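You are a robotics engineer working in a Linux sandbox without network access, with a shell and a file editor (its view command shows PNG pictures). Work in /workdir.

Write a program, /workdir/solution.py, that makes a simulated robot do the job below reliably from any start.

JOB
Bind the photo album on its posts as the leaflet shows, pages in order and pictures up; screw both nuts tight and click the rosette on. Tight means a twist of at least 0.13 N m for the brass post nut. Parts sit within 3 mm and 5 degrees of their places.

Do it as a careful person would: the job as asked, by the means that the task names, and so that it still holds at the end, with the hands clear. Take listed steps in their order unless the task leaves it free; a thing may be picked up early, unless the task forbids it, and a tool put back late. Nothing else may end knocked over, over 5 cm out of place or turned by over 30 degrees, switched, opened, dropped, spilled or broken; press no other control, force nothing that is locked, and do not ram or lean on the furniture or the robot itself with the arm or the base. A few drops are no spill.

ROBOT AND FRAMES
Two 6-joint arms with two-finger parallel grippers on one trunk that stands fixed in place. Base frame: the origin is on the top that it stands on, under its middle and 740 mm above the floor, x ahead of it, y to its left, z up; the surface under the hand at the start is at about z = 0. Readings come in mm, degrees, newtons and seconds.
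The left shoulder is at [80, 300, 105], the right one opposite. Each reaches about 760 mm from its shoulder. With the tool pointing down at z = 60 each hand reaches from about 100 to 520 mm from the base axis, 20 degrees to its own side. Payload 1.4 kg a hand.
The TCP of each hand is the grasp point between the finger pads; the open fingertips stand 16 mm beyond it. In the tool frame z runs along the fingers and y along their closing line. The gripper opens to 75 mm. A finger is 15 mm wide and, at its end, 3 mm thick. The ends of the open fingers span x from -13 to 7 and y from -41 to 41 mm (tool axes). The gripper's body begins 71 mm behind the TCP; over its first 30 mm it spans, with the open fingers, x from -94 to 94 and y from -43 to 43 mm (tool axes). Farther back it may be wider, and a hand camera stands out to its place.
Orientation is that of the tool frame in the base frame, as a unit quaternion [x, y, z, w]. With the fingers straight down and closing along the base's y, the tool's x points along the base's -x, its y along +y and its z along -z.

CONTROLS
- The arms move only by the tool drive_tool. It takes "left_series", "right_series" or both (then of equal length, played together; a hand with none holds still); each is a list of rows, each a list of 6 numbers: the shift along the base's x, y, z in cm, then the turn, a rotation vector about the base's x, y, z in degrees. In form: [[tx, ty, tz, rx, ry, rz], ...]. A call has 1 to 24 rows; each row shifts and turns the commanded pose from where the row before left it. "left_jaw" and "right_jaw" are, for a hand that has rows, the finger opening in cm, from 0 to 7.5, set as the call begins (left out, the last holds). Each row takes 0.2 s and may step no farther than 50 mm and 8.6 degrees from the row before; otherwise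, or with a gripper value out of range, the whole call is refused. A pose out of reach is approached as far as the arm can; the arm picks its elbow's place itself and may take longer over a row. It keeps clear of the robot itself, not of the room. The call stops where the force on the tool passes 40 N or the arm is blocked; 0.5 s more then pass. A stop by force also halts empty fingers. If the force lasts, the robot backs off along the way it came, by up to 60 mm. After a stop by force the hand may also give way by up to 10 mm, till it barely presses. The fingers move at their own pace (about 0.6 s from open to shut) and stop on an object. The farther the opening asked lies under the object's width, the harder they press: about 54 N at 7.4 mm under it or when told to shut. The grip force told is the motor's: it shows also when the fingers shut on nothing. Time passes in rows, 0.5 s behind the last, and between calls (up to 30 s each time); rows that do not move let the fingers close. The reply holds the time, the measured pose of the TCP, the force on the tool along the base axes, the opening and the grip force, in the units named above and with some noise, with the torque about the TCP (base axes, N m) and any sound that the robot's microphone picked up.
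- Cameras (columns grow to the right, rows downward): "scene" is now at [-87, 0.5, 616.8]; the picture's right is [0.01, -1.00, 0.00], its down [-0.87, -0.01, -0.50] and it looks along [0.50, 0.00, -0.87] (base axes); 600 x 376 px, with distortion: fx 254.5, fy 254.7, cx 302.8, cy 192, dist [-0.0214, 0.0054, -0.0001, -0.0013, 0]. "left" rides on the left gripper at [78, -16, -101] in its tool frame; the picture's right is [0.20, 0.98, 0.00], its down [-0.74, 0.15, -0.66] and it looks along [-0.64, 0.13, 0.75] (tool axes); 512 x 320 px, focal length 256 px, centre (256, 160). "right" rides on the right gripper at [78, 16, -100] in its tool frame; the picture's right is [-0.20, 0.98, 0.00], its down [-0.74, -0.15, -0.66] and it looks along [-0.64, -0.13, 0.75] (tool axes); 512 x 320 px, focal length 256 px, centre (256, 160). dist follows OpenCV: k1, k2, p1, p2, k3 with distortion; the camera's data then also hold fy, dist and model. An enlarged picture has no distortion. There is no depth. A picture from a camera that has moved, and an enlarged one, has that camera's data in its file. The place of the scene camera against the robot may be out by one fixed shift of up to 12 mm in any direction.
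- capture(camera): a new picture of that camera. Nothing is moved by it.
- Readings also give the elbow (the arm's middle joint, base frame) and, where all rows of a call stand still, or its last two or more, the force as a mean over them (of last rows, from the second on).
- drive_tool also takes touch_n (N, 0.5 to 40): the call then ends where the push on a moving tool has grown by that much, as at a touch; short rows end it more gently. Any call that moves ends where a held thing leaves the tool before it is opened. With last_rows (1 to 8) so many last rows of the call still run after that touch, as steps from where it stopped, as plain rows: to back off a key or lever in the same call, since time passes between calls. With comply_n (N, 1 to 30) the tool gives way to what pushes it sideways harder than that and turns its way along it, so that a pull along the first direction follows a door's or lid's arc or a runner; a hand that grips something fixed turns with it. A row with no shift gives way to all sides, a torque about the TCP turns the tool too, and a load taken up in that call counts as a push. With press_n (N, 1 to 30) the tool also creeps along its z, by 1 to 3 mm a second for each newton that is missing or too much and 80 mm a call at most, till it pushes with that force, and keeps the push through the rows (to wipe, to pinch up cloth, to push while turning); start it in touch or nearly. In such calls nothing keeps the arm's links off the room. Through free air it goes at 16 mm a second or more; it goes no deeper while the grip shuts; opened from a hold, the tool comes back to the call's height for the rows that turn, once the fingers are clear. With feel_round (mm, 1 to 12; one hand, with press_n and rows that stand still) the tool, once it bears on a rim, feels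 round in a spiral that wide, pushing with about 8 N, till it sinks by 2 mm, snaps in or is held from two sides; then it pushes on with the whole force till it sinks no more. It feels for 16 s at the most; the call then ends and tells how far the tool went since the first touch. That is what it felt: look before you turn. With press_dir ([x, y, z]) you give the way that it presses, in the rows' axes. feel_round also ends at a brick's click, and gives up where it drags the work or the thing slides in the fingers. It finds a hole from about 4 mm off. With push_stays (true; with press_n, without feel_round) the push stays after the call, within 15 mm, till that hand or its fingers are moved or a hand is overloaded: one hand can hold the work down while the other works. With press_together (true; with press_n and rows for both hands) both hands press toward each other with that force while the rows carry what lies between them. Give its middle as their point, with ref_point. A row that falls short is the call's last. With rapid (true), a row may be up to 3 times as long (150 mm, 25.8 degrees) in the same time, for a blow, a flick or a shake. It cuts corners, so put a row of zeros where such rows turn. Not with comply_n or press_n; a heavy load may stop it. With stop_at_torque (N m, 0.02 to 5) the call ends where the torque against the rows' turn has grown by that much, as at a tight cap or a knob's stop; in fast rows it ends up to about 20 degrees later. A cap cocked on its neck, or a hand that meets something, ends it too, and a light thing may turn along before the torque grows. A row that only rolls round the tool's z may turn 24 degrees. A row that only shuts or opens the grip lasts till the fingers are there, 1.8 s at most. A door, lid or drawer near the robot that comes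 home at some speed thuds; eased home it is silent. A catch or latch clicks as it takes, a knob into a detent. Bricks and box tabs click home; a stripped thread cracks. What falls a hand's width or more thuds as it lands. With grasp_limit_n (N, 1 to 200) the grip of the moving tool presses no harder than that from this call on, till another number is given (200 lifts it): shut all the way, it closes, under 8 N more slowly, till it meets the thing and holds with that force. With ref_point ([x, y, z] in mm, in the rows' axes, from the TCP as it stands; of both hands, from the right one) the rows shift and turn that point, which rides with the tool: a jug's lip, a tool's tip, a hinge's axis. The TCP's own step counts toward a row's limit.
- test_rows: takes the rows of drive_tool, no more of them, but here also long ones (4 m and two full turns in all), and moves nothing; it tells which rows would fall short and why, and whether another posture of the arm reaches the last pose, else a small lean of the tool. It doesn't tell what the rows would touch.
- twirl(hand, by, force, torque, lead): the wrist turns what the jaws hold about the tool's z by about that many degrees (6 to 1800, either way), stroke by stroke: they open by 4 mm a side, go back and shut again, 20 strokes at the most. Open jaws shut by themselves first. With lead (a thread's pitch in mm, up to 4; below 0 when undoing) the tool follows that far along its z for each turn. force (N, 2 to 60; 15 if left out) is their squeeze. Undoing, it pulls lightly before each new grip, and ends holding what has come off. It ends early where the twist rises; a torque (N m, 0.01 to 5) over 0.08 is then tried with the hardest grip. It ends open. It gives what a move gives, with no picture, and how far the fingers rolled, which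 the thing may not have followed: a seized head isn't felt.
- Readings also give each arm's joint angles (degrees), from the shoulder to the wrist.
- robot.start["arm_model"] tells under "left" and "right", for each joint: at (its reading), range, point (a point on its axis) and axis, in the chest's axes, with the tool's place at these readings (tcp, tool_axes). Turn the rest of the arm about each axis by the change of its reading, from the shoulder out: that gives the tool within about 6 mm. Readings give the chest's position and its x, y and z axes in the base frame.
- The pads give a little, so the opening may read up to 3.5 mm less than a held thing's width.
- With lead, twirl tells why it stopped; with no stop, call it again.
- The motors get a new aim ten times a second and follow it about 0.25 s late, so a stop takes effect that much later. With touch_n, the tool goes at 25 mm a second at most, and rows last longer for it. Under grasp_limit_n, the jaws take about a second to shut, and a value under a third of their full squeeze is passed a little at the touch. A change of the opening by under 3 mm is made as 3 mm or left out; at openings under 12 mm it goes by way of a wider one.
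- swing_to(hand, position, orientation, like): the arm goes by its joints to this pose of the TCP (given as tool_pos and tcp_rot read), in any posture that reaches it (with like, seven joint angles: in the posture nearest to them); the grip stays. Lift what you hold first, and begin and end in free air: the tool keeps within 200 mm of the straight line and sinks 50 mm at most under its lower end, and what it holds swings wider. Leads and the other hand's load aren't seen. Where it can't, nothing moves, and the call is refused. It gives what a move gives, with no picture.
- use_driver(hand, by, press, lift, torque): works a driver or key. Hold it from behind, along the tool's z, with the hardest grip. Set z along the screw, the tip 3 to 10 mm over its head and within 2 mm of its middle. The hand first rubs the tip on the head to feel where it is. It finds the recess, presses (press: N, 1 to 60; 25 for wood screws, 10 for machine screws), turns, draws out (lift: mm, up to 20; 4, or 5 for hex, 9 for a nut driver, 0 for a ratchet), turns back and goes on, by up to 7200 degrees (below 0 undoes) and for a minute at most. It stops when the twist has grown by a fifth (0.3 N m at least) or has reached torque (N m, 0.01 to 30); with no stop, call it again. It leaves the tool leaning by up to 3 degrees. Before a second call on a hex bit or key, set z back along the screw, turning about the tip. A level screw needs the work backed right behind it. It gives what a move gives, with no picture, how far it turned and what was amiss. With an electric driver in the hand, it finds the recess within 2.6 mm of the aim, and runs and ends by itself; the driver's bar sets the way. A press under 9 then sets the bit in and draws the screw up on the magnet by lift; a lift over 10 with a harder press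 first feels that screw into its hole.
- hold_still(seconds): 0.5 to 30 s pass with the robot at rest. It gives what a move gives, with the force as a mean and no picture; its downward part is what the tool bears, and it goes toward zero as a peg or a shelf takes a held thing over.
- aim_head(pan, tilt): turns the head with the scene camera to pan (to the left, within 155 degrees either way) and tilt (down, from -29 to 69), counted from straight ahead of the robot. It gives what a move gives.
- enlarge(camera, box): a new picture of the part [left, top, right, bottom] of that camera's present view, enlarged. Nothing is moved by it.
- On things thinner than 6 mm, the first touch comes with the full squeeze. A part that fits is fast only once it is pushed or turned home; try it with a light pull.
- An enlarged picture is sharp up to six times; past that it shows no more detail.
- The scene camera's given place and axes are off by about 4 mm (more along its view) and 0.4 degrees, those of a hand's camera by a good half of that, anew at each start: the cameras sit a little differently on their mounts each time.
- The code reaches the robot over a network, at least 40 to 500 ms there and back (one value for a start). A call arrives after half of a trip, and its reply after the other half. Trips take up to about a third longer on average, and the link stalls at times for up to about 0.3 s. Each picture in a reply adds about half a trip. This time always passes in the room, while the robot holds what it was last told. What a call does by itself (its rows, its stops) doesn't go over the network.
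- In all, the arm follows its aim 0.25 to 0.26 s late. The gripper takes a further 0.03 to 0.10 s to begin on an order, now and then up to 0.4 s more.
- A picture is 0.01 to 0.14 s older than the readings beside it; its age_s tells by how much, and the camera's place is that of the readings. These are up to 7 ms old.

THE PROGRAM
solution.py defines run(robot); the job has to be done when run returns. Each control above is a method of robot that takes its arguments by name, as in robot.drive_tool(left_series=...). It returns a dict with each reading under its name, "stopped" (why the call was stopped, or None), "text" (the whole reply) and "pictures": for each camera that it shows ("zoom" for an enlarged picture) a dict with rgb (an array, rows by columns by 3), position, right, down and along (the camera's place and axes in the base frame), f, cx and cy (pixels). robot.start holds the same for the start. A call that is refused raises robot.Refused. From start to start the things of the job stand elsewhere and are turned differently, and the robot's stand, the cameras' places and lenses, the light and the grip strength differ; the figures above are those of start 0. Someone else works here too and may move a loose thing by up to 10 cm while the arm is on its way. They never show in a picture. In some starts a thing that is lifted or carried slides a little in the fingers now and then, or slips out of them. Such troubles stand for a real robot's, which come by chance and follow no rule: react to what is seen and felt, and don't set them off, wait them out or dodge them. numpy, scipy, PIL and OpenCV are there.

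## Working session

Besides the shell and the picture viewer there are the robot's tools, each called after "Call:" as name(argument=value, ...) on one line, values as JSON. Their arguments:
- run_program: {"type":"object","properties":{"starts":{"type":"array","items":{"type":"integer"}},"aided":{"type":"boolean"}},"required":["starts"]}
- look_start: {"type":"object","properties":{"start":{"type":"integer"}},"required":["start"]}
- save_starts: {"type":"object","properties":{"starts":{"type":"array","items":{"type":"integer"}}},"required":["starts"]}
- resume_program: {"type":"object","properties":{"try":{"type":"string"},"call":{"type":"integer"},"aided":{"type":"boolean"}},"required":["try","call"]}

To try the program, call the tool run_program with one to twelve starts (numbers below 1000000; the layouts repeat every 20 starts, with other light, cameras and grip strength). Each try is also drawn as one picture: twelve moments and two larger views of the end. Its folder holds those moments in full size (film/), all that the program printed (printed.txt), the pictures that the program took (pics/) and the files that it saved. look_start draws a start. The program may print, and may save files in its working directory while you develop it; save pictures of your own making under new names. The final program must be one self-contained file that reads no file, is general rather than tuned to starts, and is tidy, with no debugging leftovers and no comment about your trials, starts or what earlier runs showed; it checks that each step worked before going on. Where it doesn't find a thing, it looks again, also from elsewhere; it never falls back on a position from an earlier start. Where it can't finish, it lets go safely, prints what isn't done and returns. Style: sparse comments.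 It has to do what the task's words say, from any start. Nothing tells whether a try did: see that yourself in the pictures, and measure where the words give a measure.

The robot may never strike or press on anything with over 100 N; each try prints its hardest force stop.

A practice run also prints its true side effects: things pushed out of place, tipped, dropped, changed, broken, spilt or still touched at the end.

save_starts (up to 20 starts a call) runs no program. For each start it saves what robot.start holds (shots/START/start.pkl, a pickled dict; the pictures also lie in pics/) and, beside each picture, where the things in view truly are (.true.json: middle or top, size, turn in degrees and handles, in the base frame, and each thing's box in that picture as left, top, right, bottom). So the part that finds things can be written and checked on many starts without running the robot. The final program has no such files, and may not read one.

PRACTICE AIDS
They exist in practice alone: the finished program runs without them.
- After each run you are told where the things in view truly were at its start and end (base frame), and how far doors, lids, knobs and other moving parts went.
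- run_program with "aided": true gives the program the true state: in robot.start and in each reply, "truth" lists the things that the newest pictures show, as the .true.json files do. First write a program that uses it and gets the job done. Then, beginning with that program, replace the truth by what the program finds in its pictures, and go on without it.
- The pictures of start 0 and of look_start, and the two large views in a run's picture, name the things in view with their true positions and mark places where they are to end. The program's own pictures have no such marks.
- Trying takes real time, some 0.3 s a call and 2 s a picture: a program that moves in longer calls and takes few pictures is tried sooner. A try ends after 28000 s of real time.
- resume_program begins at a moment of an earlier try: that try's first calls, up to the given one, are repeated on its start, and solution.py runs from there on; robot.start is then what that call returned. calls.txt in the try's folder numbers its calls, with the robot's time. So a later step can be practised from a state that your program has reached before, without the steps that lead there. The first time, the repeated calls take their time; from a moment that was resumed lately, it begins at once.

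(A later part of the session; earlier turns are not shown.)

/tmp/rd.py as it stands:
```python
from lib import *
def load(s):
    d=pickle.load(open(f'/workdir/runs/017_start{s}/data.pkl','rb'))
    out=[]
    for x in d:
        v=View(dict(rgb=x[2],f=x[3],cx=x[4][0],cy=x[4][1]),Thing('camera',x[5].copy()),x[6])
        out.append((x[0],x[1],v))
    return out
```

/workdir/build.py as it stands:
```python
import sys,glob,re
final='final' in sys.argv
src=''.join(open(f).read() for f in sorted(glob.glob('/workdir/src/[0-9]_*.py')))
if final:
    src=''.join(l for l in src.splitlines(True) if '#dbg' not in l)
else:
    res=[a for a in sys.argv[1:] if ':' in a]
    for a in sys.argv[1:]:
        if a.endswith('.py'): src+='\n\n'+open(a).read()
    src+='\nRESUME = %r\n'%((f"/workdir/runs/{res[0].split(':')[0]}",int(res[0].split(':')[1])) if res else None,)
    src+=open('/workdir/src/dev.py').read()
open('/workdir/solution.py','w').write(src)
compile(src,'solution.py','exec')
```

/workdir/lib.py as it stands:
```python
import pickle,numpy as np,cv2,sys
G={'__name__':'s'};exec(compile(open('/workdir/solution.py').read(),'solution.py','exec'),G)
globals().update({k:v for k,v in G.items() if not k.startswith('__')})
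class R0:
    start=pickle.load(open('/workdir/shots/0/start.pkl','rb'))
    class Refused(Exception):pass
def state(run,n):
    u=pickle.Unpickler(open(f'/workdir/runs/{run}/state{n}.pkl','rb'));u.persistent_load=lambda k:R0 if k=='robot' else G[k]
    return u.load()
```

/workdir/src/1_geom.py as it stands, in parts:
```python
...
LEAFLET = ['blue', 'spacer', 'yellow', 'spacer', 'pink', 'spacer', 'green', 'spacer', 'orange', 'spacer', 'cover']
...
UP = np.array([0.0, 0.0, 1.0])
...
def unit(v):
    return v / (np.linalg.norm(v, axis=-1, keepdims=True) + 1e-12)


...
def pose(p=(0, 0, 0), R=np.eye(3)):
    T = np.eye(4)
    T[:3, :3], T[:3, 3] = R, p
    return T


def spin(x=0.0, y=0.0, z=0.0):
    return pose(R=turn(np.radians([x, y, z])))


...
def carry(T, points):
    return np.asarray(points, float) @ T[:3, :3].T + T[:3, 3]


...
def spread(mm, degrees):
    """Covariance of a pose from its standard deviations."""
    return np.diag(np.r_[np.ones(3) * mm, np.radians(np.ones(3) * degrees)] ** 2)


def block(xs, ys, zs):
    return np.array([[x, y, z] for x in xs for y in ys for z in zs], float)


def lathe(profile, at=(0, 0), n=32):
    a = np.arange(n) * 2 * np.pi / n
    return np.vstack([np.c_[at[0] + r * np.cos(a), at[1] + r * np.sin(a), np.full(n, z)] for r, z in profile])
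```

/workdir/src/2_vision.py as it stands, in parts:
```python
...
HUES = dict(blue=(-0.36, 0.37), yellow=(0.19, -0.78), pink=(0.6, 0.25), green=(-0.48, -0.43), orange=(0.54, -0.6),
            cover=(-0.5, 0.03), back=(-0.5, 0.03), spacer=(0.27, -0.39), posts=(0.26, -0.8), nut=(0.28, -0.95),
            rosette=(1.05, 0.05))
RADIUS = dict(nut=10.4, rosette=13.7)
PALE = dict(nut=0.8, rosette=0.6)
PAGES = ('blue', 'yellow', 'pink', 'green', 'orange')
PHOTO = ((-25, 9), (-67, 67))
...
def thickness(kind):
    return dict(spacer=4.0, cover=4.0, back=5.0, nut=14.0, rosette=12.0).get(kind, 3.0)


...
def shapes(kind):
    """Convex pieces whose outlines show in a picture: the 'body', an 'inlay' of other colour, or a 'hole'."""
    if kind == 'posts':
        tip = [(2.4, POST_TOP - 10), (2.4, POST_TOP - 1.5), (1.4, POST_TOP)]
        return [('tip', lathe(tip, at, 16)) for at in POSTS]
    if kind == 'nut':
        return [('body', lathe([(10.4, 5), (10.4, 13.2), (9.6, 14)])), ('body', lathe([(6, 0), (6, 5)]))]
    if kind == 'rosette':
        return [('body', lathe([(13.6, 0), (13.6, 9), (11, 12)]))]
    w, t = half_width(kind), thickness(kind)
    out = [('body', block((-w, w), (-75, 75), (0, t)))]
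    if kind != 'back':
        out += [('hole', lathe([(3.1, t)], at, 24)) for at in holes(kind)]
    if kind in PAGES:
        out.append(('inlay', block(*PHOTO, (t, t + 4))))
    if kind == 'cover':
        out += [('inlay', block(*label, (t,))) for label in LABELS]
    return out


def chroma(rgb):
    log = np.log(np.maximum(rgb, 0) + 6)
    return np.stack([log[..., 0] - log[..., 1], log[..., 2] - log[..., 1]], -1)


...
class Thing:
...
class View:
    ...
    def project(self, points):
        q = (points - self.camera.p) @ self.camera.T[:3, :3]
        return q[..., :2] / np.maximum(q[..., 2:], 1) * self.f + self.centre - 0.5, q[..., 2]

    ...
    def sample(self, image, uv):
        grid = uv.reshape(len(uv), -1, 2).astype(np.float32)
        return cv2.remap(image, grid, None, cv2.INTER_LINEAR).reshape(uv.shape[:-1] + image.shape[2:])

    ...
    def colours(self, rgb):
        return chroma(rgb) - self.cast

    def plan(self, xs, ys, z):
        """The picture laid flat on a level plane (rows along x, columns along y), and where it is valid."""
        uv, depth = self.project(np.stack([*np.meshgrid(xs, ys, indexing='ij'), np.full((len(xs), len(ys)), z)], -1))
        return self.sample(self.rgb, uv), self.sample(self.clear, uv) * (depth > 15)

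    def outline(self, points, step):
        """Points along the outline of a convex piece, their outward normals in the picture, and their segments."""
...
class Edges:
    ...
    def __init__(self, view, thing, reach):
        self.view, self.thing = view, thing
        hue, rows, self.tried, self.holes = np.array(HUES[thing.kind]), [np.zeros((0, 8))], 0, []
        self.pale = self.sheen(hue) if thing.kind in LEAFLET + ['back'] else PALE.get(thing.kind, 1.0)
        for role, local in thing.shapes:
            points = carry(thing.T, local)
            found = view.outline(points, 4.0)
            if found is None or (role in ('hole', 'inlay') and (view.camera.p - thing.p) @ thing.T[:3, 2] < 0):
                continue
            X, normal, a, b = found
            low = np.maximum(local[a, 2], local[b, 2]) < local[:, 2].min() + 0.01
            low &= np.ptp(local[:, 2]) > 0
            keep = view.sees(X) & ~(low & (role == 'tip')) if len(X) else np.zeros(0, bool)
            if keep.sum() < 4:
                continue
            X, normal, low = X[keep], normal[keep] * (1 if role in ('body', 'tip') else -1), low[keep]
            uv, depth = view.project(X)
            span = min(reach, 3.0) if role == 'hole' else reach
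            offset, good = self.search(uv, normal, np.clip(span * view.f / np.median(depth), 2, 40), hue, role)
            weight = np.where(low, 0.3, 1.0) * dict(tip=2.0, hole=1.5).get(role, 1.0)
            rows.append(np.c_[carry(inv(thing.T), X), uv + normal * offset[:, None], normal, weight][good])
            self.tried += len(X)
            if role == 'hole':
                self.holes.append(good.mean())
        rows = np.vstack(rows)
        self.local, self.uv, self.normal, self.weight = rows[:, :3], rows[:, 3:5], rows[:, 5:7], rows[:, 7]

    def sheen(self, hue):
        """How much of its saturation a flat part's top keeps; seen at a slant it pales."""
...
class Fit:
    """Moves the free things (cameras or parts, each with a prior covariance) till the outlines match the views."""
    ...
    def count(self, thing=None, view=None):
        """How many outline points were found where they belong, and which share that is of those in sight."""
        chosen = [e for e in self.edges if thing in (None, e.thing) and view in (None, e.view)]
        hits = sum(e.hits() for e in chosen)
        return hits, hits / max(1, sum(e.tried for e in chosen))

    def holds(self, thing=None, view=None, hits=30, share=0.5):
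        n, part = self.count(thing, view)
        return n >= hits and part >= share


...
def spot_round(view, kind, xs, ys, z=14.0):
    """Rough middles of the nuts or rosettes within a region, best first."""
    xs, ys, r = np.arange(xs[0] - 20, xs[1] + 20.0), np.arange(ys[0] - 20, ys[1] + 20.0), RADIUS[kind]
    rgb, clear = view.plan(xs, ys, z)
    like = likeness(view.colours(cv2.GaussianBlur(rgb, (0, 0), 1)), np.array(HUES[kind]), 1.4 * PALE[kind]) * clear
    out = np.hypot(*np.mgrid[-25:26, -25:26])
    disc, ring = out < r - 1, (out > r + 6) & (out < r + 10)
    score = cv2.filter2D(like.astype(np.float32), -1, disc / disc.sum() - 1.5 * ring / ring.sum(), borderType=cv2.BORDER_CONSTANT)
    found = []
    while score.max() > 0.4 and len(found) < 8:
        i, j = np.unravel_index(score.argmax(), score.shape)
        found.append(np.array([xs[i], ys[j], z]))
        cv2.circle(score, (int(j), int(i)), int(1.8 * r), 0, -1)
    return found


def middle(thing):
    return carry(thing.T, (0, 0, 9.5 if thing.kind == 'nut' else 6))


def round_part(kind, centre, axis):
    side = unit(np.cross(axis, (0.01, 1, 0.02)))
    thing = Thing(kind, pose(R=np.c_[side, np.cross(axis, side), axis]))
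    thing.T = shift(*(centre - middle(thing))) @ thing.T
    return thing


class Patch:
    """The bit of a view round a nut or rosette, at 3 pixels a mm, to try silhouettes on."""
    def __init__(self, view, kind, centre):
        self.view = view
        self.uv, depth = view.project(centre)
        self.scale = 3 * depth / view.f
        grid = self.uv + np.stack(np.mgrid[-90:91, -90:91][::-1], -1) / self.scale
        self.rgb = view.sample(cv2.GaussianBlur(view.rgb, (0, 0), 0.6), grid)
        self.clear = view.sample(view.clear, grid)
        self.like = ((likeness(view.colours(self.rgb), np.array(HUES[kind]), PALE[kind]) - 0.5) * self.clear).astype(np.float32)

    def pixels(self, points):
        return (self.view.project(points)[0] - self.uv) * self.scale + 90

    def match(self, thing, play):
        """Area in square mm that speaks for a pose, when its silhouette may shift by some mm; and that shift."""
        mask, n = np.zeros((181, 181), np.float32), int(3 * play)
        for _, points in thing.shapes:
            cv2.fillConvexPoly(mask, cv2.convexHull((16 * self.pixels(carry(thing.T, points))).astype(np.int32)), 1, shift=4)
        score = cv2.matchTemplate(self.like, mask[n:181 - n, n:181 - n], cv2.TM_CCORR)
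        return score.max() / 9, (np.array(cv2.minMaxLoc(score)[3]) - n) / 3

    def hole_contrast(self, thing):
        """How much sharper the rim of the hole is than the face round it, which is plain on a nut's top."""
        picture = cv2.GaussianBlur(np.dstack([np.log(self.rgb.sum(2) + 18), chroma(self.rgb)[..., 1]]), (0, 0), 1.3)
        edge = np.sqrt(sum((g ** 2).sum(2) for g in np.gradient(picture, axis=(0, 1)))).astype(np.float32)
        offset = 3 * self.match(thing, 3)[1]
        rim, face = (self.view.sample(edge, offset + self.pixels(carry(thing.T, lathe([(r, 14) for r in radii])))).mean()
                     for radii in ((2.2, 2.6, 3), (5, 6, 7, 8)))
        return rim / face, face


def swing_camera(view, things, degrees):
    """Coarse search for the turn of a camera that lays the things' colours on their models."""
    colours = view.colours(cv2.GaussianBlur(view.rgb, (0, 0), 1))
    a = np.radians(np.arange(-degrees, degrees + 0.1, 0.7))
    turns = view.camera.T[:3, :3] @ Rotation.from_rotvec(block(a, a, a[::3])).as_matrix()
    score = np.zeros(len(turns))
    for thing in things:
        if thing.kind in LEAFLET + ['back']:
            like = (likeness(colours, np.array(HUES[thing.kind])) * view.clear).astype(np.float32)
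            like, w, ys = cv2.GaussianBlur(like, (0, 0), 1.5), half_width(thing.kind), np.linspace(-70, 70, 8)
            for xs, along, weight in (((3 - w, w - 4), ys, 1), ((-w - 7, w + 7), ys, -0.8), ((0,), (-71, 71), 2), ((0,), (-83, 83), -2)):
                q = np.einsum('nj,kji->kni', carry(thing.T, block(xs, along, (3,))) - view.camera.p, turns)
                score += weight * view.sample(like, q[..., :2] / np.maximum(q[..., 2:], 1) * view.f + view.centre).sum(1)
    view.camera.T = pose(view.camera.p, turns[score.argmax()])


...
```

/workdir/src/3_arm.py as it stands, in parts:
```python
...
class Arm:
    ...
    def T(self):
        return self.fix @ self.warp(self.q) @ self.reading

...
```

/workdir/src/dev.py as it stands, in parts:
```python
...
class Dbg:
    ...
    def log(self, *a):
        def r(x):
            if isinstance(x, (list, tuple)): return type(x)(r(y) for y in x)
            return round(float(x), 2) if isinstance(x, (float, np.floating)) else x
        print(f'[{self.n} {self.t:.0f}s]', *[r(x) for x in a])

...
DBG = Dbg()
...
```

```bash
cd /workdir; python3 - <<'E'
p='src/2_vision.py';s=open(p).read()
a=s.index("    def hole_contrast(");b=s.index("def swing_camera(")
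s=s[:a]+'''    def shows_top(self, thing):
        """Above 0 if the face seen is the top: a nut's is plain round a sharp hole, the rosette's has no hole."""
        light = np.log(self.rgb.sum(2) + 18)
        picture = cv2.GaussianBlur(np.dstack([light, chroma(self.rgb)[..., 1]]), (0, 0), 1.3)
        edge = np.sqrt(sum((g ** 2).sum(2) for g in np.gradient(picture, axis=(0, 1))))
        offset = 3 * self.match(thing, 3)[1]

        def mean(image, radii):
            ring = carry(thing.T, lathe([(r, thickness(thing.kind)) for r in radii]))
            return self.view.sample(image.astype(np.float32), offset + self.pixels(ring)).mean()

        if thing.kind == 'rosette':
            return mean(light, (0.5, 1, 1.5)) - mean(light, (5, 6)) + 0.2
        face = mean(edge, (5, 6, 7, 8))
        return np.log(mean(edge, (2.2, 2.6, 3)) / face / 2 * 0.04 / face)


def read_round(kind, views, centre):
    """The pose of a nut or rosette, its axis from all the views and its place from the last; None if it isn't one."""
    k = np.arange(100) + 0.5
    z = 1 - k / 50
    axes = list(np.c_[np.sqrt(1 - z * z) * np.cos(2.4 * k), np.sqrt(1 - z * z) * np.sin(2.4 * k), z])
    for _ in range(2):
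        patches = [Patch(view, kind, centre) for view in views]

        def score(axis):
            return np.mean([patch.match(round_part(kind, centre, axis), 8)[0] for patch in patches])

        axis = max(axes, key=score)
        for step in (0.16, 0.08, 0.04):
            axis = max(unit(axis + carry(round_part(kind, centre, axis).T, block(*[(-step, 0, step)] * 2, (0,))) - round_part(kind, centre, axis).p), key=score)
        DBG.log('   axis', axis, score(axis), score(UP))  #dbg
        if score(UP) > score(axis) - 0.035 * abs(score(axis)):
            axis = UP
        thing = round_part(kind, centre, axis * np.sign(axis[2]) if abs(axis[2]) > 0.7 else axis)
        tops = [p.shows_top(thing) for p in patches if unit(p.view.camera.p - centre) @ thing.T[:3, 2] > 0.55]
        DBG.log('   tops', tops)  #dbg
        if abs(axis[2]) > 0.7 and sum(tops) < 0:
            thing = round_part(kind, centre, -thing.T[:3, 2])
        fit = Fit(views[-1:], [thing], {thing: spread(5, 0.1)}, (5, 2.5, 1.2, 1))
        centre = middle(thing)
    area, seen = patches[-1].match(thing, 2)[0], patches[-1].like.clip(0)[30:-30, 30:-30].sum() / 9
    DBG.log('   round', kind, centre, thing.T[:3, 2], fit.count(), area, seen)  #dbg
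    return thing if fit.holds(hits=10, share=0.3) and area > 0.55 * RADIUS[kind] ** 2 else None


'''+s[b:]
open(p,'w').write(s)
E
python3 build.py; python3 - <<'E'
exec(open('/tmp/rd.py').read())
import time
for s in (0,4,11,14,18,13):
    d=load(s)
    views=[]
    for kk,t,v in d:
        if kk=='tile': continue
        if kk=='scene': views=[]
        k='nut' if 'nut' in t['name'] else 'rosette'
        c=np.array(t['centre'],float)
        f=spot_round(v,k,c[0]+np.array([-15,15]),c[1]+np.array([-15,15]))
        if not f: continue
        views.append(v)
        print(s,kk,k,c,t['tilt'],t['yaw'],len(views));t0=time.time()
        r=read_round(k,views,f[0])
print(time.time()-t0)
E
```

```text
0 scene nut [187. 244.  10.] 90 -90.0 1
[0 0s]    axis [-0.65  0.27 -0.71] 154.19 139.7
[0 0s]    tops []
[0 0s]    axis [-0.65  0.27 -0.71] 154.92 140.69
[0 0s]    tops []
[0 0s]    round nut [195.33 247.37  11.39] [ 0.65 -0.27  0.71] (31, 0.54) 140.56 156.53
0 scene nut [143. 143.   7.] 0 139.0 1
[0 0s]    axis [-0.22 -0.11  0.97] 176.55 173.93
[0 0s]    tops [2.37]
[0 0s]    axis [-0.22 -0.11  0.97] 177.73 175.3
[0 0s]    tops [2.32]
[0 0s]    round nut [153.43 146.3    9.52] [-0.  0.  1.] (38, 0.59) 175.8 178.5
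0 hand nut [143. 143.   7.] 0 139.0 2
[0 0s]    axis [0.05 0.29 0.96] 174.82 172.62
[0 0s]    tops [2.47, 1.19]
[0 0s]    axis [0.01 0.09 1.  ] 182.07 182.03
[0 0s]    tops [2.51, 1.31]
[0 0s]    round nut [154.19 144.99   8.44] [-0.  0.  1.] (80, 0.64) 186.0 187.85
0 hand nut [143. 143.   7.] 0 139.0 3
[0 0s]    axis [0.01 0.25 0.97] 170.76 169.72
[0 0s]    tops [2.47, 1.19, 3.59]
[0 0s]    axis [-0.03  0.01  1.  ] 181.53 181.58
[0 0s]    tops [2.49, 1.29, 3.87]
[0 0s]    round nut [155.95 145.3    8.72] [0. 0. 1.] (74, 0.64) 181.84 183.12
0 hand rosette [239.  66.  15.] 0 -153.0 1
[0 0s]    axis [-0.15 -0.51 -0.85] 318.3 315.01
[0 0s]    tops [0.18]
[0 0s]    axis [-0.07  0.34  0.94] 300.33 294.57
[0 0s]    tops [0.18]
[0 0s]    round rosette [249.62  69.44  17.33] [ 0. -0.  1.] (101, 0.83) 294.37 307.42
0 hand rosette [239.  66.  15.] 0 -153.0 2
[0 0s]    axis [-0.54  0.36  0.76] 310.31 309.18
[0 0s]    tops [0.18, 0.19]
[0 0s]    axis [-0.49  0.43  0.76] 299.83 298.6
[0 0s]    tops [0.18, 0.19]
[0 0s]    round rosette [250.97  69.32  16.57] [ 0. -0.  1.] (99, 0.89) 298.33 308.11
4 scene nut [139. -68.   7.] 0 -41.0 1
[0 0s]    axis [ 0.14 -0.07 -0.99] 184.47 183.06
[0 0s]    tops [5.3]
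[0 0s]    axis [ 0.18 -0.07 -0.98] 185.91 185.57
[0 0s]    tops [5.41]
[0 0s]    round nut [135.49 -73.     8.79] [-0.  0.  1.] (49, 0.64) 185.95 187.43
4 hand nut [139. -68.   7.] 0 -41.0 2
[0 0s]    axis [ 0.1  -0.03 -0.99] 179.69 179.36
[0 0s]    tops [5.26, 2.71]
[0 0s]    axis [ 0.06  0.01 -1.  ] 184.32 184.09
[0 0s]    tops [5.22, 2.76]
[0 0s]    round nut [133.15 -74.    10.63] [0. 0. 1.] (70, 0.64) 183.97 185.14
4 hand nut [139. -68.   7.] 0 -41.0 3
[0 0s]    axis [ 0.14 -0.07 -0.99] 178.54 178.78
[0 0s]    tops [5.38, 2.68, 1.68]
[0 0s]    axis [ 0.02 -0.03 -1.  ] 182.01 182.18
[0 0s]    tops [5.43, 2.74, 1.64]
[0 0s]    round nut [135.62 -73.84  11.76] [0. 0. 1.] (73, 0.64) 182.75 184.54
4 scene nut [202. -13.  16.] 0 118.0 1
[0 0s]    axis [-0.11  0.99 -0.13] 104.51 53.03
[0 0s]    tops []
[0 0s]    axis [-0.11  0.99 -0.13] 104.76 52.77
[0 0s]    tops []
[0 0s]    round nut [200.46 -19.25  14.3 ] [-0.11  0.99 -0.13] (24, 0.39) 104.52 119.75
4 hand nut [202. -13.  16.] 0 118.0 2
[0 0s]    axis [-0.04  1.   -0.04] 131.91 120.85
[0 0s]    tops []
[0 0s]    axis [-0.09  0.99 -0.05] 129.36 115.03
[0 0s]    tops []
[0 0s]    round nut [195.76 -17.39  17.17] [-0.09  0.99 -0.05] (23, 0.21) 161.11 185.49
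4 hand nut [202. -13.  16.] 0 118.0 3
[0 0s]    axis [ 0.03 -0.77 -0.64] 143.93 143.25
[0 0s]    tops [0.26, -1.93, 1.04]
[0 0s]    axis [0.05 0.89 0.45] 140.64 137.45
[0 0s]    tops [0.23, 2.57, 1.01]
[0 0s]    round nut [199.35 -17.87  18.46] [0. 0. 1.] (74, 0.59) 181.46 186.68
4 hand rosette [195.  83.  13.] 36 104.0 1
[0 0s]    axis [-0.59 -0.03  0.81] 275.44 255.06
[0 0s]    tops [0.2]
[0 0s]    axis [-0.62 -0.02  0.78] 273.88 251.56
[0 0s]    tops [0.2]
[0 0s]    round rosette [190.06  78.49  15.28] [-0.62 -0.02  0.78] (97, 0.94) 273.53 278.21
4 hand rosette [195.  83.  13.] 36 104.0 2
[0 0s]    axis [-0.62 -0.02  0.78] 289.59 278.19
[0 0s]    tops [0.2, 0.19]
[0 0s]    axis [-0.62 -0.02  0.78] 281.63 268.81
[0 0s]    tops [0.2, 0.19]
[0 0s]    round rosette [189.88  78.32  15.74] [-0.62 -0.02  0.78] (91, 0.83) 294.14 302.38
11 scene nut [ 187. -126.   10.] 90 91.0 1
[0 0s]    axis [-1.   -0.    0.03] 157.17 137.5
[0 0s]    tops []
[0 0s]    axis [-1.   -0.    0.03] 157.61 138.23
[0 0s]    tops []
[0 0s]    round nut [ 177.02 -127.67   11.23] [-1.   -0.    0.03] (49, 0.68) 157.48 159.91
11 hand nut [ 187. -126.   10.] 90 91.0 2
[0 0s]    axis [-1.   -0.    0.03] 145.72 118.33
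[0 0s]    tops []
[0 0s]    axis [-1.   -0.    0.03] 146.38 118.01
[0 0s]    tops []
[0 0s]    round nut [ 178.3  -125.19   14.45] [-1.   -0.    0.03] (65, 0.61) 134.91 136.92
11 hand nut [ 187. -126.   10.] 90 91.0 3
[0 0s]    axis [-1.   -0.    0.03] 147.96 123.33
[0 0s]    tops []
[0 0s]    axis [-1.   -0.    0.03] 147.11 122.29
[0 0s]    tops []
[0 0s]    round nut [ 176.91 -126.73   14.01] [-1.   -0.    0.03] (80, 0.68) 147.05 149.11
11 hand nut [277.  97.  16.] 0 -40.0 1
[0 0s]    axis [-0.03  0.13  0.99] 184.64 183.25
[0 0s]    tops [1.71]
[0 0s]    axis [ 0.   -0.29 -0.96] 177.75 173.69
[0 0s]    tops [1.86]
[0 0s]    round nut [269.29  94.92  16.51] [0. 0. 1.] (78, 0.57) 173.53 182.58
11 hand nut [277.  97.  16.] 0 -40.0 2
[0 0s]    axis [-0.15  0.02  0.99] 178.21 177.15
[0 0s]    tops [1.26, 3.43]
[0 0s]    axis [-0.71  0.54  0.45] 170.88 166.84
[0 0s]    tops [1.88, 3.51]
[0 0s]    round nut [270.99  96.22  17.21] [0. 0. 1.] (75, 0.52) 164.03 178.06
11 hand rosette [410. 146.  15.] 0 -8.0 1
[0 0s]    axis [-0.47  0.36  0.8 ] 316.97 313.95
[0 0s]    tops [0.2]
[0 0s]    axis [-0.02  0.45  0.89] 307.98 301.67
[0 0s]    tops [0.2]
[0 0s]    round rosette [401.92 145.23  16.59] [ 0. -0.  1.] (71, 0.76) 301.44 313.7
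11 hand rosette [410. 146.  15.] 0 -8.0 2
[0 0s]    axis [-0.49  0.05  0.87] 311.89 308.43
[0 0s]    tops [0.2, 0.2]
[0 0s]    axis [ 0.3  -0.05  0.95] 303.13 300.16
[0 0s]    tops [0.2, 0.2]
[0 0s]    round rosette [403.04 145.57  16.3 ] [0. 0. 1.] (71, 0.74) 297.7 312.08
14 scene nut [168. 292.   7.] 180 41.0 1
[0 0s]    axis [-0.28 -0.31  0.91] 163.7 159.1
[0 0s]    tops [-0.56]
[0 0s]    axis [-0.28 -0.31  0.91] 163.9 160.13
[0 0s]    tops [-0.63]
[0 0s]    round nut [172.7  282.03  11.01] [-0. -0. -1.] (36, 0.6) 160.05 169.61
14 hand nut [168. 292.   7.] 180 41.0 2
[0 0s]    axis [ 0.38 -0.28 -0.88] 160.5 155.86
[0 0s]    tops [-1.6, -0.45]
[0 0s]    axis [0.01 0.01 1.  ] 173.81 173.72
[0 0s]    tops [-0.65, -0.8]
[0 0s]    round nut [175.21 284.91   4.05] [-0.  0. -1.] (64, 0.63) 180.95 182.86
14 scene nut [250. 234.  16.] 0 -1.0 1
[0 0s]    axis [ 0.45  0.25 -0.86] 166.62 157.24
[0 0s]    tops [-0.74]
[0 0s]    axis [ 0.48  0.29 -0.83] 166.11 155.99
[0 0s]    tops [-0.81]
[0 0s]    round nut [260.07 228.02  14.18] [ 0.48  0.29 -0.83] (20, 0.37) 165.98 168.97
14 hand nut [250. 234.  16.] 0 -1.0 2
[0 0s]    axis [ 0.48 -0.56 -0.67] 172.6 170.28
[0 0s]    tops [-0.62, 3.05]
[0 0s]    axis [ 0.36 -0.6  -0.72] 167.16 163.7
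[0 0s]    tops [3.99, 3.13]
[0 0s]    round nut [258.08 225.03  16.6 ] [-0.  0.  1.] (61, 0.57) 173.92 181.64
14 scene rosette [115. 108.   6.] 0 70.0 1
[0 0s]    axis [-0.37 -0.06  0.93] 284.51 276.96
[0 0s]    tops [0.2]
[0 0s]    axis [-0.37 -0.06  0.93] 285.43 278.35
[0 0s]    tops [0.2]
[0 0s]    round rosette [120.37 100.08  11.92] [ 0. -0.  1.] (42, 0.81) 278.78 287.3
14 hand rosette [115. 108.   6.] 0 70.0 2
[0 0s]    axis [-0.42 -0.11  0.9 ] 267.77 259.51
[0 0s]    tops [0.2, 0.19]
[0 0s]    axis [-0.25 -0.22  0.94] 277.84 273.14
[0 0s]    tops [0.2, 0.18]
[0 0s]    round rosette [121.5   99.38   9.56] [ 0. -0.  1.] (73, 0.8) 264.15 275.38
14 hand rosette [115. 108.   6.] 0 70.0 3
[0 0s]    axis [-0.12 -0.41  0.91] 259.28 253.99
[0 0s]    tops [0.2, 0.18, 0.19]
[0 0s]    axis [-0.42 -0.03  0.91] 276.06 274.86
[0 0s]    tops [0.2, 0.18, 0.19]
[0 0s]    round rosette [120.99  99.35   7.9 ] [ 0. -0.  1.] (86, 0.98) 270.24 275.62
18 scene nut [150. 266.   7.] 0 -58.0 1
[0 0s]    axis [0.05 0.05 1.  ] 181.0 180.94
[0 0s]    tops [3.63]
[0 0s]    axis [0.01 0.05 1.  ] 182.57 182.49
[0 0s]    tops [3.67]
[0 0s]    round nut [146.82 263.23   8.69] [0. 0. 1.] (48, 0.63) 183.13 184.75
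18 hand nut [150. 266.   7.] 0 -58.0 2
[0 0s]    axis [-0.12  0.23  0.96] 177.03 175.19
[0 0s]    tops [3.67, 1.41]
[0 0s]    axis [-0.03  0.09  1.  ] 185.8 185.58
[0 0s]    tops [3.53, 1.58]
[0 0s]    round nut [146.45 262.31   7.38] [0. 0. 1.] (68, 0.63) 187.13 189.15
18 scene nut [156. -12.   7.] 0 51.0 1
[0 0s]    axis [ 0.18 -0.03 -0.98] 178.55 176.61
[0 0s]    tops [5.16]
[0 0s]    axis [ 0.14 -0.03 -0.99] 180.52 179.69
[0 0s]    tops [5.25]
[0 0s]    round nut [154.92 -15.55   7.4 ] [-0.  0.  1.] (50, 0.63) 180.11 181.81
18 hand nut [156. -12.   7.] 0 51.0 2
[0 0s]    axis [ 0.18 -0.03 -0.98] 176.25 175.83
[0 0s]    tops [5.09, 2.02]
[0 0s]    axis [ 0.06  0.01 -1.  ] 181.49 181.62
[0 0s]    tops [5.07, 2.02]
[0 0s]    round nut [150.72 -17.56   9.88] [0. 0. 1.] (71, 0.63) 185.23 186.64
18 hand nut [156. -12.   7.] 0 51.0 3
[0 0s]    axis [ 0.14 -0.03 -0.99] 176.1 176.11
[0 0s]    tops [5.17, 1.84, 1.55]
[0 0s]    axis [ 0.06  0.01 -1.  ] 179.91 180.23
[0 0s]    tops [5.19, 2.0, 1.52]
[0 0s]    round nut [152.8  -16.59  11.44] [0. 0. 1.] (75, 0.64) 183.26 184.84
13 scene nut [272.  76.  16.] 0 33.0 1
[0 0s]    axis [-0.06  0.78 -0.62] 163.55 156.07
[0 0s]    tops []
[0 0s]    axis [-0.11  0.77 -0.63] 162.59 154.98
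[0 0s]    tops []
[0 0s]    round nut [282.05  75.15  15.06] [-0.11  0.77 -0.63] (34, 0.58) 161.96 168.4
13 hand nut [272.  76.  16.] 0 33.0 2
[0 0s]    axis [ 0.27 -0.76 -0.59] 174.0 170.47
[0 0s]    tops [0.23, 3.62]
[0 0s]    axis [-0.45  0.75  0.48] 166.99 163.01
[0 0s]    tops [4.68, 3.68]
[0 0s]    round nut [279.18  72.43  17.37] [-0. -0.  1.] (83, 0.58) 175.38 184.14
13 hand nut [272.  76.  16.] 0 33.0 3
[0 0s]    axis [ 0.64  0.09 -0.77] 174.51 173.06
[0 0s]    tops [4.9, -0.95, 4.39]
[0 0s]    axis [-0.55  0.69  0.48] 168.61 165.06
[0 0s]    tops [4.79, 3.64, 4.4]
[0 0s]    round nut [281.39  74.29  17.52] [-0.  0.  1.] (81, 0.57) 171.32 181.66
13 scene nut [177. 243.   7.] 0 -30.0 1
[0 0s]    axis [-0.14 -0.11  0.98] 181.82 181.48
[0 0s]    tops [4.31]
[0 0s]    axis [-0.18 -0.11  0.98] 183.07 182.76
[0 0s]    tops [4.34]
[0 0s]    round nut [184.17 240.78   9.86] [0. 0. 1.] (41, 0.62) 182.88 184.34
13 hand nut [177. 243.   7.] 0 -30.0 2
[0 0s]    axis [-0.12  0.23  0.96] 177.3 175.84
[0 0s]    tops [4.28, 3.09]
[0 0s]    axis [ 0.01 -0.03  1.  ] 185.12 185.01
[0 0s]    tops [4.37, 3.31]
[0 0s]    round nut [184.03 239.78   8.58] [0. 0. 1.] (72, 0.63) 185.79 187.57
13 scene rosette [  75. -105.    6.] 0 173.0 1
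[0 0s]    axis [ 0.24 -0.17 -0.96] 305.5 296.93
[0 0s]    tops [0.2]
[0 0s]    axis [ 0.24 -0.17 -0.96] 307.79 300.21
[0 0s]    tops [0.2]
[0 0s]    round rosette [  82.1  -106.11   10.63] [-0. -0.  1.] (51, 0.78) 301.08 310.58
13 hand rosette [  75. -105.    6.] 0 173.0 2
[0 0s]    axis [-0.08 -0.41  0.91] 286.17 282.27
[0 0s]    tops [0.2, 0.19]
[0 0s]    axis [-0.04 -0.41  0.91] 284.53 279.56
[0 0s]    tops [0.2, 0.19]
[0 0s]    round rosette [  80.12 -107.66   14.38] [ 0. -0.  1.] (65, 0.72) 263.34 275.99
13 hand rosette [  75. -105.    6.] 0 173.0 3
[0 0s]    axis [-0.04 -0.41  0.91] 279.79 276.33
[0 0s]    tops [0.2, 0.19, 0.2]
[0 0s]    axis [ 0.04 -0.37  0.93] 277.99 273.81
[0 0s]    tops [0.2, 0.19, 0.2]
[0 0s]    round rosette [  81.37 -108.47   14.51] [0. 0. 1.] (76, 0.87) 263.64 273.76
0.9210553169250488
```

```bash
cd /workdir; python3 - <<'E'
p='src/2_vision.py';s=open(p).read()
s=s.replace("PALE = dict(nut=0.8, rosette=0.6)\n","")
s=s.replace("1.4 * PALE[kind]) * clear","1.1 if kind == 'nut' else 0.85) * clear")
s=s.replace("""        self.pale = self.sheen(hue) if thing.kind in LEAFLET + ['back'] else PALE.get(thing.kind, 1.0)
""","""        self.pale = view.backdrop(thing.kind, middle(thing)) if thing.kind in RADIUS else 1.0 if thing.kind == 'posts' else self.sheen(hue)
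""")
s=s.replace("np.array(HUES[kind]), PALE[kind]) - 0.5)","np.array(HUES[kind]), view.backdrop(kind, centre)) - 0.5)")
s=s.replace("""    def plan(self, xs, ys, z):""","""    def backdrop(self, kind, centre):
        \"\"\"How pale a round part may be taken to be, given what surrounds it; its sides mirror that.\"\"\"
        uv = self.project(centre + carry(pose(R=self.camera.T[:3, :3]), lathe([(RADIUS[kind] + 8, 0)])))[0]
        hue = np.array(HUES[kind])
        along = self.colours(self.sample(self.rgb, uv)) @ hue / (hue @ hue)
        return 0.42 + 1.8 * np.clip(np.percentile(along, 75), 0, 0.3)

    def plan(self, xs, ys, z):""")
s=s.replace("lathe([(13.6, 0), (13.6, 9), (11, 12)])","lathe([(14, 2), (14, 9), (11, 12)], n=12)")
s=s.replace("""        fit = Fit(views[-1:], [thing], {thing: spread(5, 0.1)}, (5, 2.5, 1.2, 1))
""","""        thing.T = max((thing.T @ spin(z=a) for a in range(0, 30, 4)), key=lambda T: patches[-1].match(Thing(kind, T), 8)[0])
        fit = Fit(views[-1:], [thing], {thing: spread(5, (0.1, 0.1, 0.1))}, (5, 2.5, 1.2, 1))
""")
open(p,'w').write(s)
E
python3 build.py; cat > /tmp/t1.py <<'E'
exec(open('/tmp/rd.py').read())
import time,io,contextlib
ims=[]
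for s in (0,4,11,14,18,13):
    d=load(s)
    views=[]
    for kk,t,v in d:
        if kk=='tile': continue
        if kk=='scene': views=[]
        k='nut' if 'nut' in t['name'] else 'rosette'
        c=np.array(t['centre'],float)
        f=spot_round(v,k,c[0]+np.array([-15,15]),c[1]+np.array([-15,15]))
        if not f or (s,kk,t['centre'][0])==(4,'scene',202): continue
        views.append(v)
        b=io.StringIO()
        with contextlib.redirect_stdout(b): r=read_round(k,views,f[0])
        L=b.getvalue().splitlines()
        print(s,kk,c[2],t['tilt'],len(views),L[-3][14:],L[-1][16:])
        if r is None: continue
        P=Patch(v,k,middle(r))
        im=np.clip(P.rgb*1.3,0,255).astype('u1')[20:-20,20:-20];im=cv2.resize(im,None,fx=1.5,fy=1.5)
        for _,pts in r.shapes:
            o=v.outline(carry(r.T,pts),3)
            for u in P.pixels(o[0]): cv2.circle(im,tuple(((u-20+.5)*1.5-.5).round().astype(int)),0,(0,255,255),-1)
        cv2.putText(im,f'{s} {kk}',(2,12),0,0.4,(255,255,255));ims.append(im)
n=8
while len(ims)%n: ims.append(np.zeros_like(ims[0]))
cv2.imwrite('/tmp/m.png',np.vstack([np.hstack(ims[i:i+n]) for i in range(0,len(ims),n)])[...,::-1])
E
python3 - < /tmp/t1.py
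```

```text
0 scene 10.0 90 1  [-0.69  0.23 -0.69] 149.24 131.34 nut [194.39 247.16  11.94] [-0.69  0.23 -0.69] (38, 0.68) 148.74 151.58
0 scene 7.0 0 1  [-0.26 -0.15  0.96] 173.26 168.36 nut [153.41 146.29   9.59] [-0.  0.  1.] (39, 0.61) 169.24 174.11
0 hand 7.0 0 2  [-0.22 -0.15  0.96] 177.51 176.76 nut [154.17 144.87   8.16] [-0.  0.  1.] (80, 0.64) 182.53 184.99
0 hand 7.0 0 3  [0.05 0.13 0.99] 176.53 176.65 nut [156.09 145.27   8.47] [0. 0. 1.] (74, 0.64) 177.67 180.27
0 hand 15.0 0 1  [0.37 0.47 0.8 ] 309.89 306.6 rosette [249.59  69.94  17.82] [0. 0. 1.] (120, 0.98) 313.33 316.82
0 hand 15.0 0 2  [-0.42  0.43  0.8 ] 304.71 303.94 rosette [249.92  69.32  17.78] [-0.  0.  1.] (109, 0.97) 307.36 310.25
4 scene 7.0 0 1  [ 0.18 -0.07 -0.98] 182.86 179.75 nut [135.04 -72.88   8.98] [0. 0. 1.] (45, 0.58) 180.42 184.14
4 hand 7.0 0 2  [ 0.14 -0.03 -0.99] 180.36 180.21 nut [132.93 -74.26  10.03] [0. 0. 1.] (69, 0.64) 181.35 182.93
4 hand 7.0 0 3  [ 0.14 -0.07 -0.99] 178.44 177.83 nut [135.7  -73.9   11.57] [0. 0. 1.] (73, 0.64) 179.35 182.23
4 hand 16.0 0 1  [0.13 0.25 0.96] 180.4 177.94 nut [196.27 -19.01  17.55] [0. 0. 1.] (74, 0.62) 177.28 182.95
4 hand 16.0 0 2  [0.05 0.09 0.99] 178.92 177.95 nut [199.39 -17.92  18.36] [0. 0. 1.] (73, 0.58) 179.75 185.35
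4 hand 13.0 36 1  [-0.49  0.05  0.87] 273.21 250.85 rosette [190.45  77.86  13.67] [-0.49  0.05  0.87] (98, 0.95) 273.54 277.51
4 hand 13.0 36 2  [-0.52  0.05  0.85] 283.83 272.02 rosette [190.47  78.23  14.76] [-0.52  0.05  0.85] (109, 1.0) 300.39 303.77
11 scene 10.0 90 1  [-0.69 -0.18 -0.7 ] 154.24 131.58 nut [ 177.05 -127.63   11.4 ] [-0.69 -0.18 -0.7 ] (49, 0.68) 154.18 156.93
11 hand 10.0 90 2  [-1.   -0.    0.03] 141.54 109.47 nut [ 178.24 -125.33   14.23] [-1.   -0.    0.03] (67, 0.63) 129.99 132.76
11 hand 10.0 90 3  [-1.   -0.    0.03] 142.89 113.92 nut [ 176.97 -126.79   13.84] [-1.   -0.    0.03] (81, 0.69) 144.02 146.48
11 hand 16.0 0 1  [-0.03  0.13  0.99] 192.14 190.96 nut [269.28  95.18  17.09] [ 0. -0.  1.] (87, 0.63) 190.68 195.14
11 hand 16.0 0 2  [ 0.1   0.01 -0.99] 188.44 188.29 nut [270.87  96.22  17.48] [-0.  0.  1.] (90, 0.62) 188.89 194.1
11 hand 15.0 0 1  [0.05 0.13 0.99] 316.7 315.17 rosette [401.97 145.06  15.84] [ 0. -0.  1.] (90, 0.97) 319.16 322.48
11 hand 15.0 0 2  [0.13 0.05 0.99] 315.07 313.62 rosette [402.96 145.54  16.06] [ 0. -0.  1.] (92, 0.96) 315.97 320.02
14 scene 7.0 180 1  [-0.41 -0.39  0.82] 157.02 149.43 nut [171.26 280.59  14.75] [ 0.41  0.39 -0.82] (34, 0.59) 156.89 163.94
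14 hand 7.0 180 2  [-0.44 -0.42  0.79] 160.76 156.74 nut [175.14 284.99   4.33] [ 0.  0. -1.] (64, 0.63) 167.84 170.74
14 scene 16.0 0 1  [-0.06 -0.11  0.99] 188.42 188.46 nut [261.27 228.88  11.56] [0. 0. 1.] (33, 0.6) 188.63 191.03
14 hand 16.0 0 2  [0.01 0.01 1.  ] 187.63 187.52 nut [257.88 225.26  17.06] [0. 0. 1.] (69, 0.64) 189.75 192.49
14 scene 6.0 0 1  [-0.21 -0.13 -0.97] 281.32 277.48 rosette [120.79 100.21  10.33] [-0.  0.  1.] (46, 0.88) 279.21 285.67
14 hand 6.0 0 2  [-0.26 -0.11  0.96] 276.56 273.88 rosette [121.31  98.79   8.24] [-0.  0.  1.] (75, 0.82) 267.54 275.1
14 hand 6.0 0 3  [-0.14 -0.11  0.98] 270.14 269.11 rosette [120.69  99.52   8.14] [-0. -0.  1.] (86, 0.97) 261.35 266.88
18 scene 7.0 0 1  [-0.25 -0.24  0.94] 178.15 174.64 nut [146.81 263.21   8.71] [0. 0. 1.] (47, 0.62) 175.6 179.42
18 hand 7.0 0 2  [-0.03  0.13  0.99] 181.16 180.58 nut [146.55 262.11   6.91] [0. 0. 1.] (68, 0.63) 184.16 186.21
18 scene 7.0 0 1  [-0.49  0.05  0.87] 176.67 174.49 nut [154.93 -15.55   7.37] [-0.  0.  1.] (50, 0.63) 175.61 178.64
18 hand 7.0 0 2  [ 0.18 -0.03 -0.98] 176.88 176.69 nut [150.66 -17.71   9.57] [0. 0. 1.] (70, 0.63) 181.74 183.24
18 hand 7.0 0 3  [ 0.1   0.01 -0.99] 175.04 175.36 nut [152.88 -16.65  11.24] [0. 0. 1.] (74, 0.63) 178.89 181.96
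13 scene 16.0 0 1  [ 0.02  0.01 -1.  ] 183.78 183.61 nut [284.39  75.04  11.75] [0. 0. 1.] (39, 0.63) 183.91 185.99
13 hand 16.0 0 2  [0.05 0.05 1.  ] 184.78 184.61 nut [279.13  72.6   17.74] [ 0. -0.  1.] (90, 0.63) 191.41 195.38
13 hand 16.0 0 3  [0.01 0.01 1.  ] 185.59 185.57 nut [281.19  74.25  17.87] [-0.  0.  1.] (91, 0.64) 189.48 193.22
13 scene 7.0 0 1  [-0.28 -0.24  0.93] 176.91 174.48 nut [183.98 240.7   10.08] [0. 0. 1.] (41, 0.62) 174.74 178.0
13 hand 7.0 0 2  [-0.03 -0.03  1.  ] 178.45 178.3 nut [184.11 239.67   8.32] [0. 0. 1.] (72, 0.63) 180.7 182.97
13 scene 6.0 0 1  [ 0.24 -0.21 -0.95] 304.85 300.13 rosette [  82.8 -106.6    7.8] [ 0. -0.  1.] (51, 0.78) 304.09 310.54
13 hand 6.0 0 2  [-0.02  0.27 -0.96] 285.42 281.07 rosette [  79.61 -108.5    12.46] [ 0. -0.  1.] (68, 0.76) 272.01 280.21
13 hand 6.0 0 3  [-0.02  0.27 -0.96] 277.2 273.93 rosette [  81.89 -108.78   13.25] [0. 0. 1.] (70, 0.81) 267.01 275.24
```

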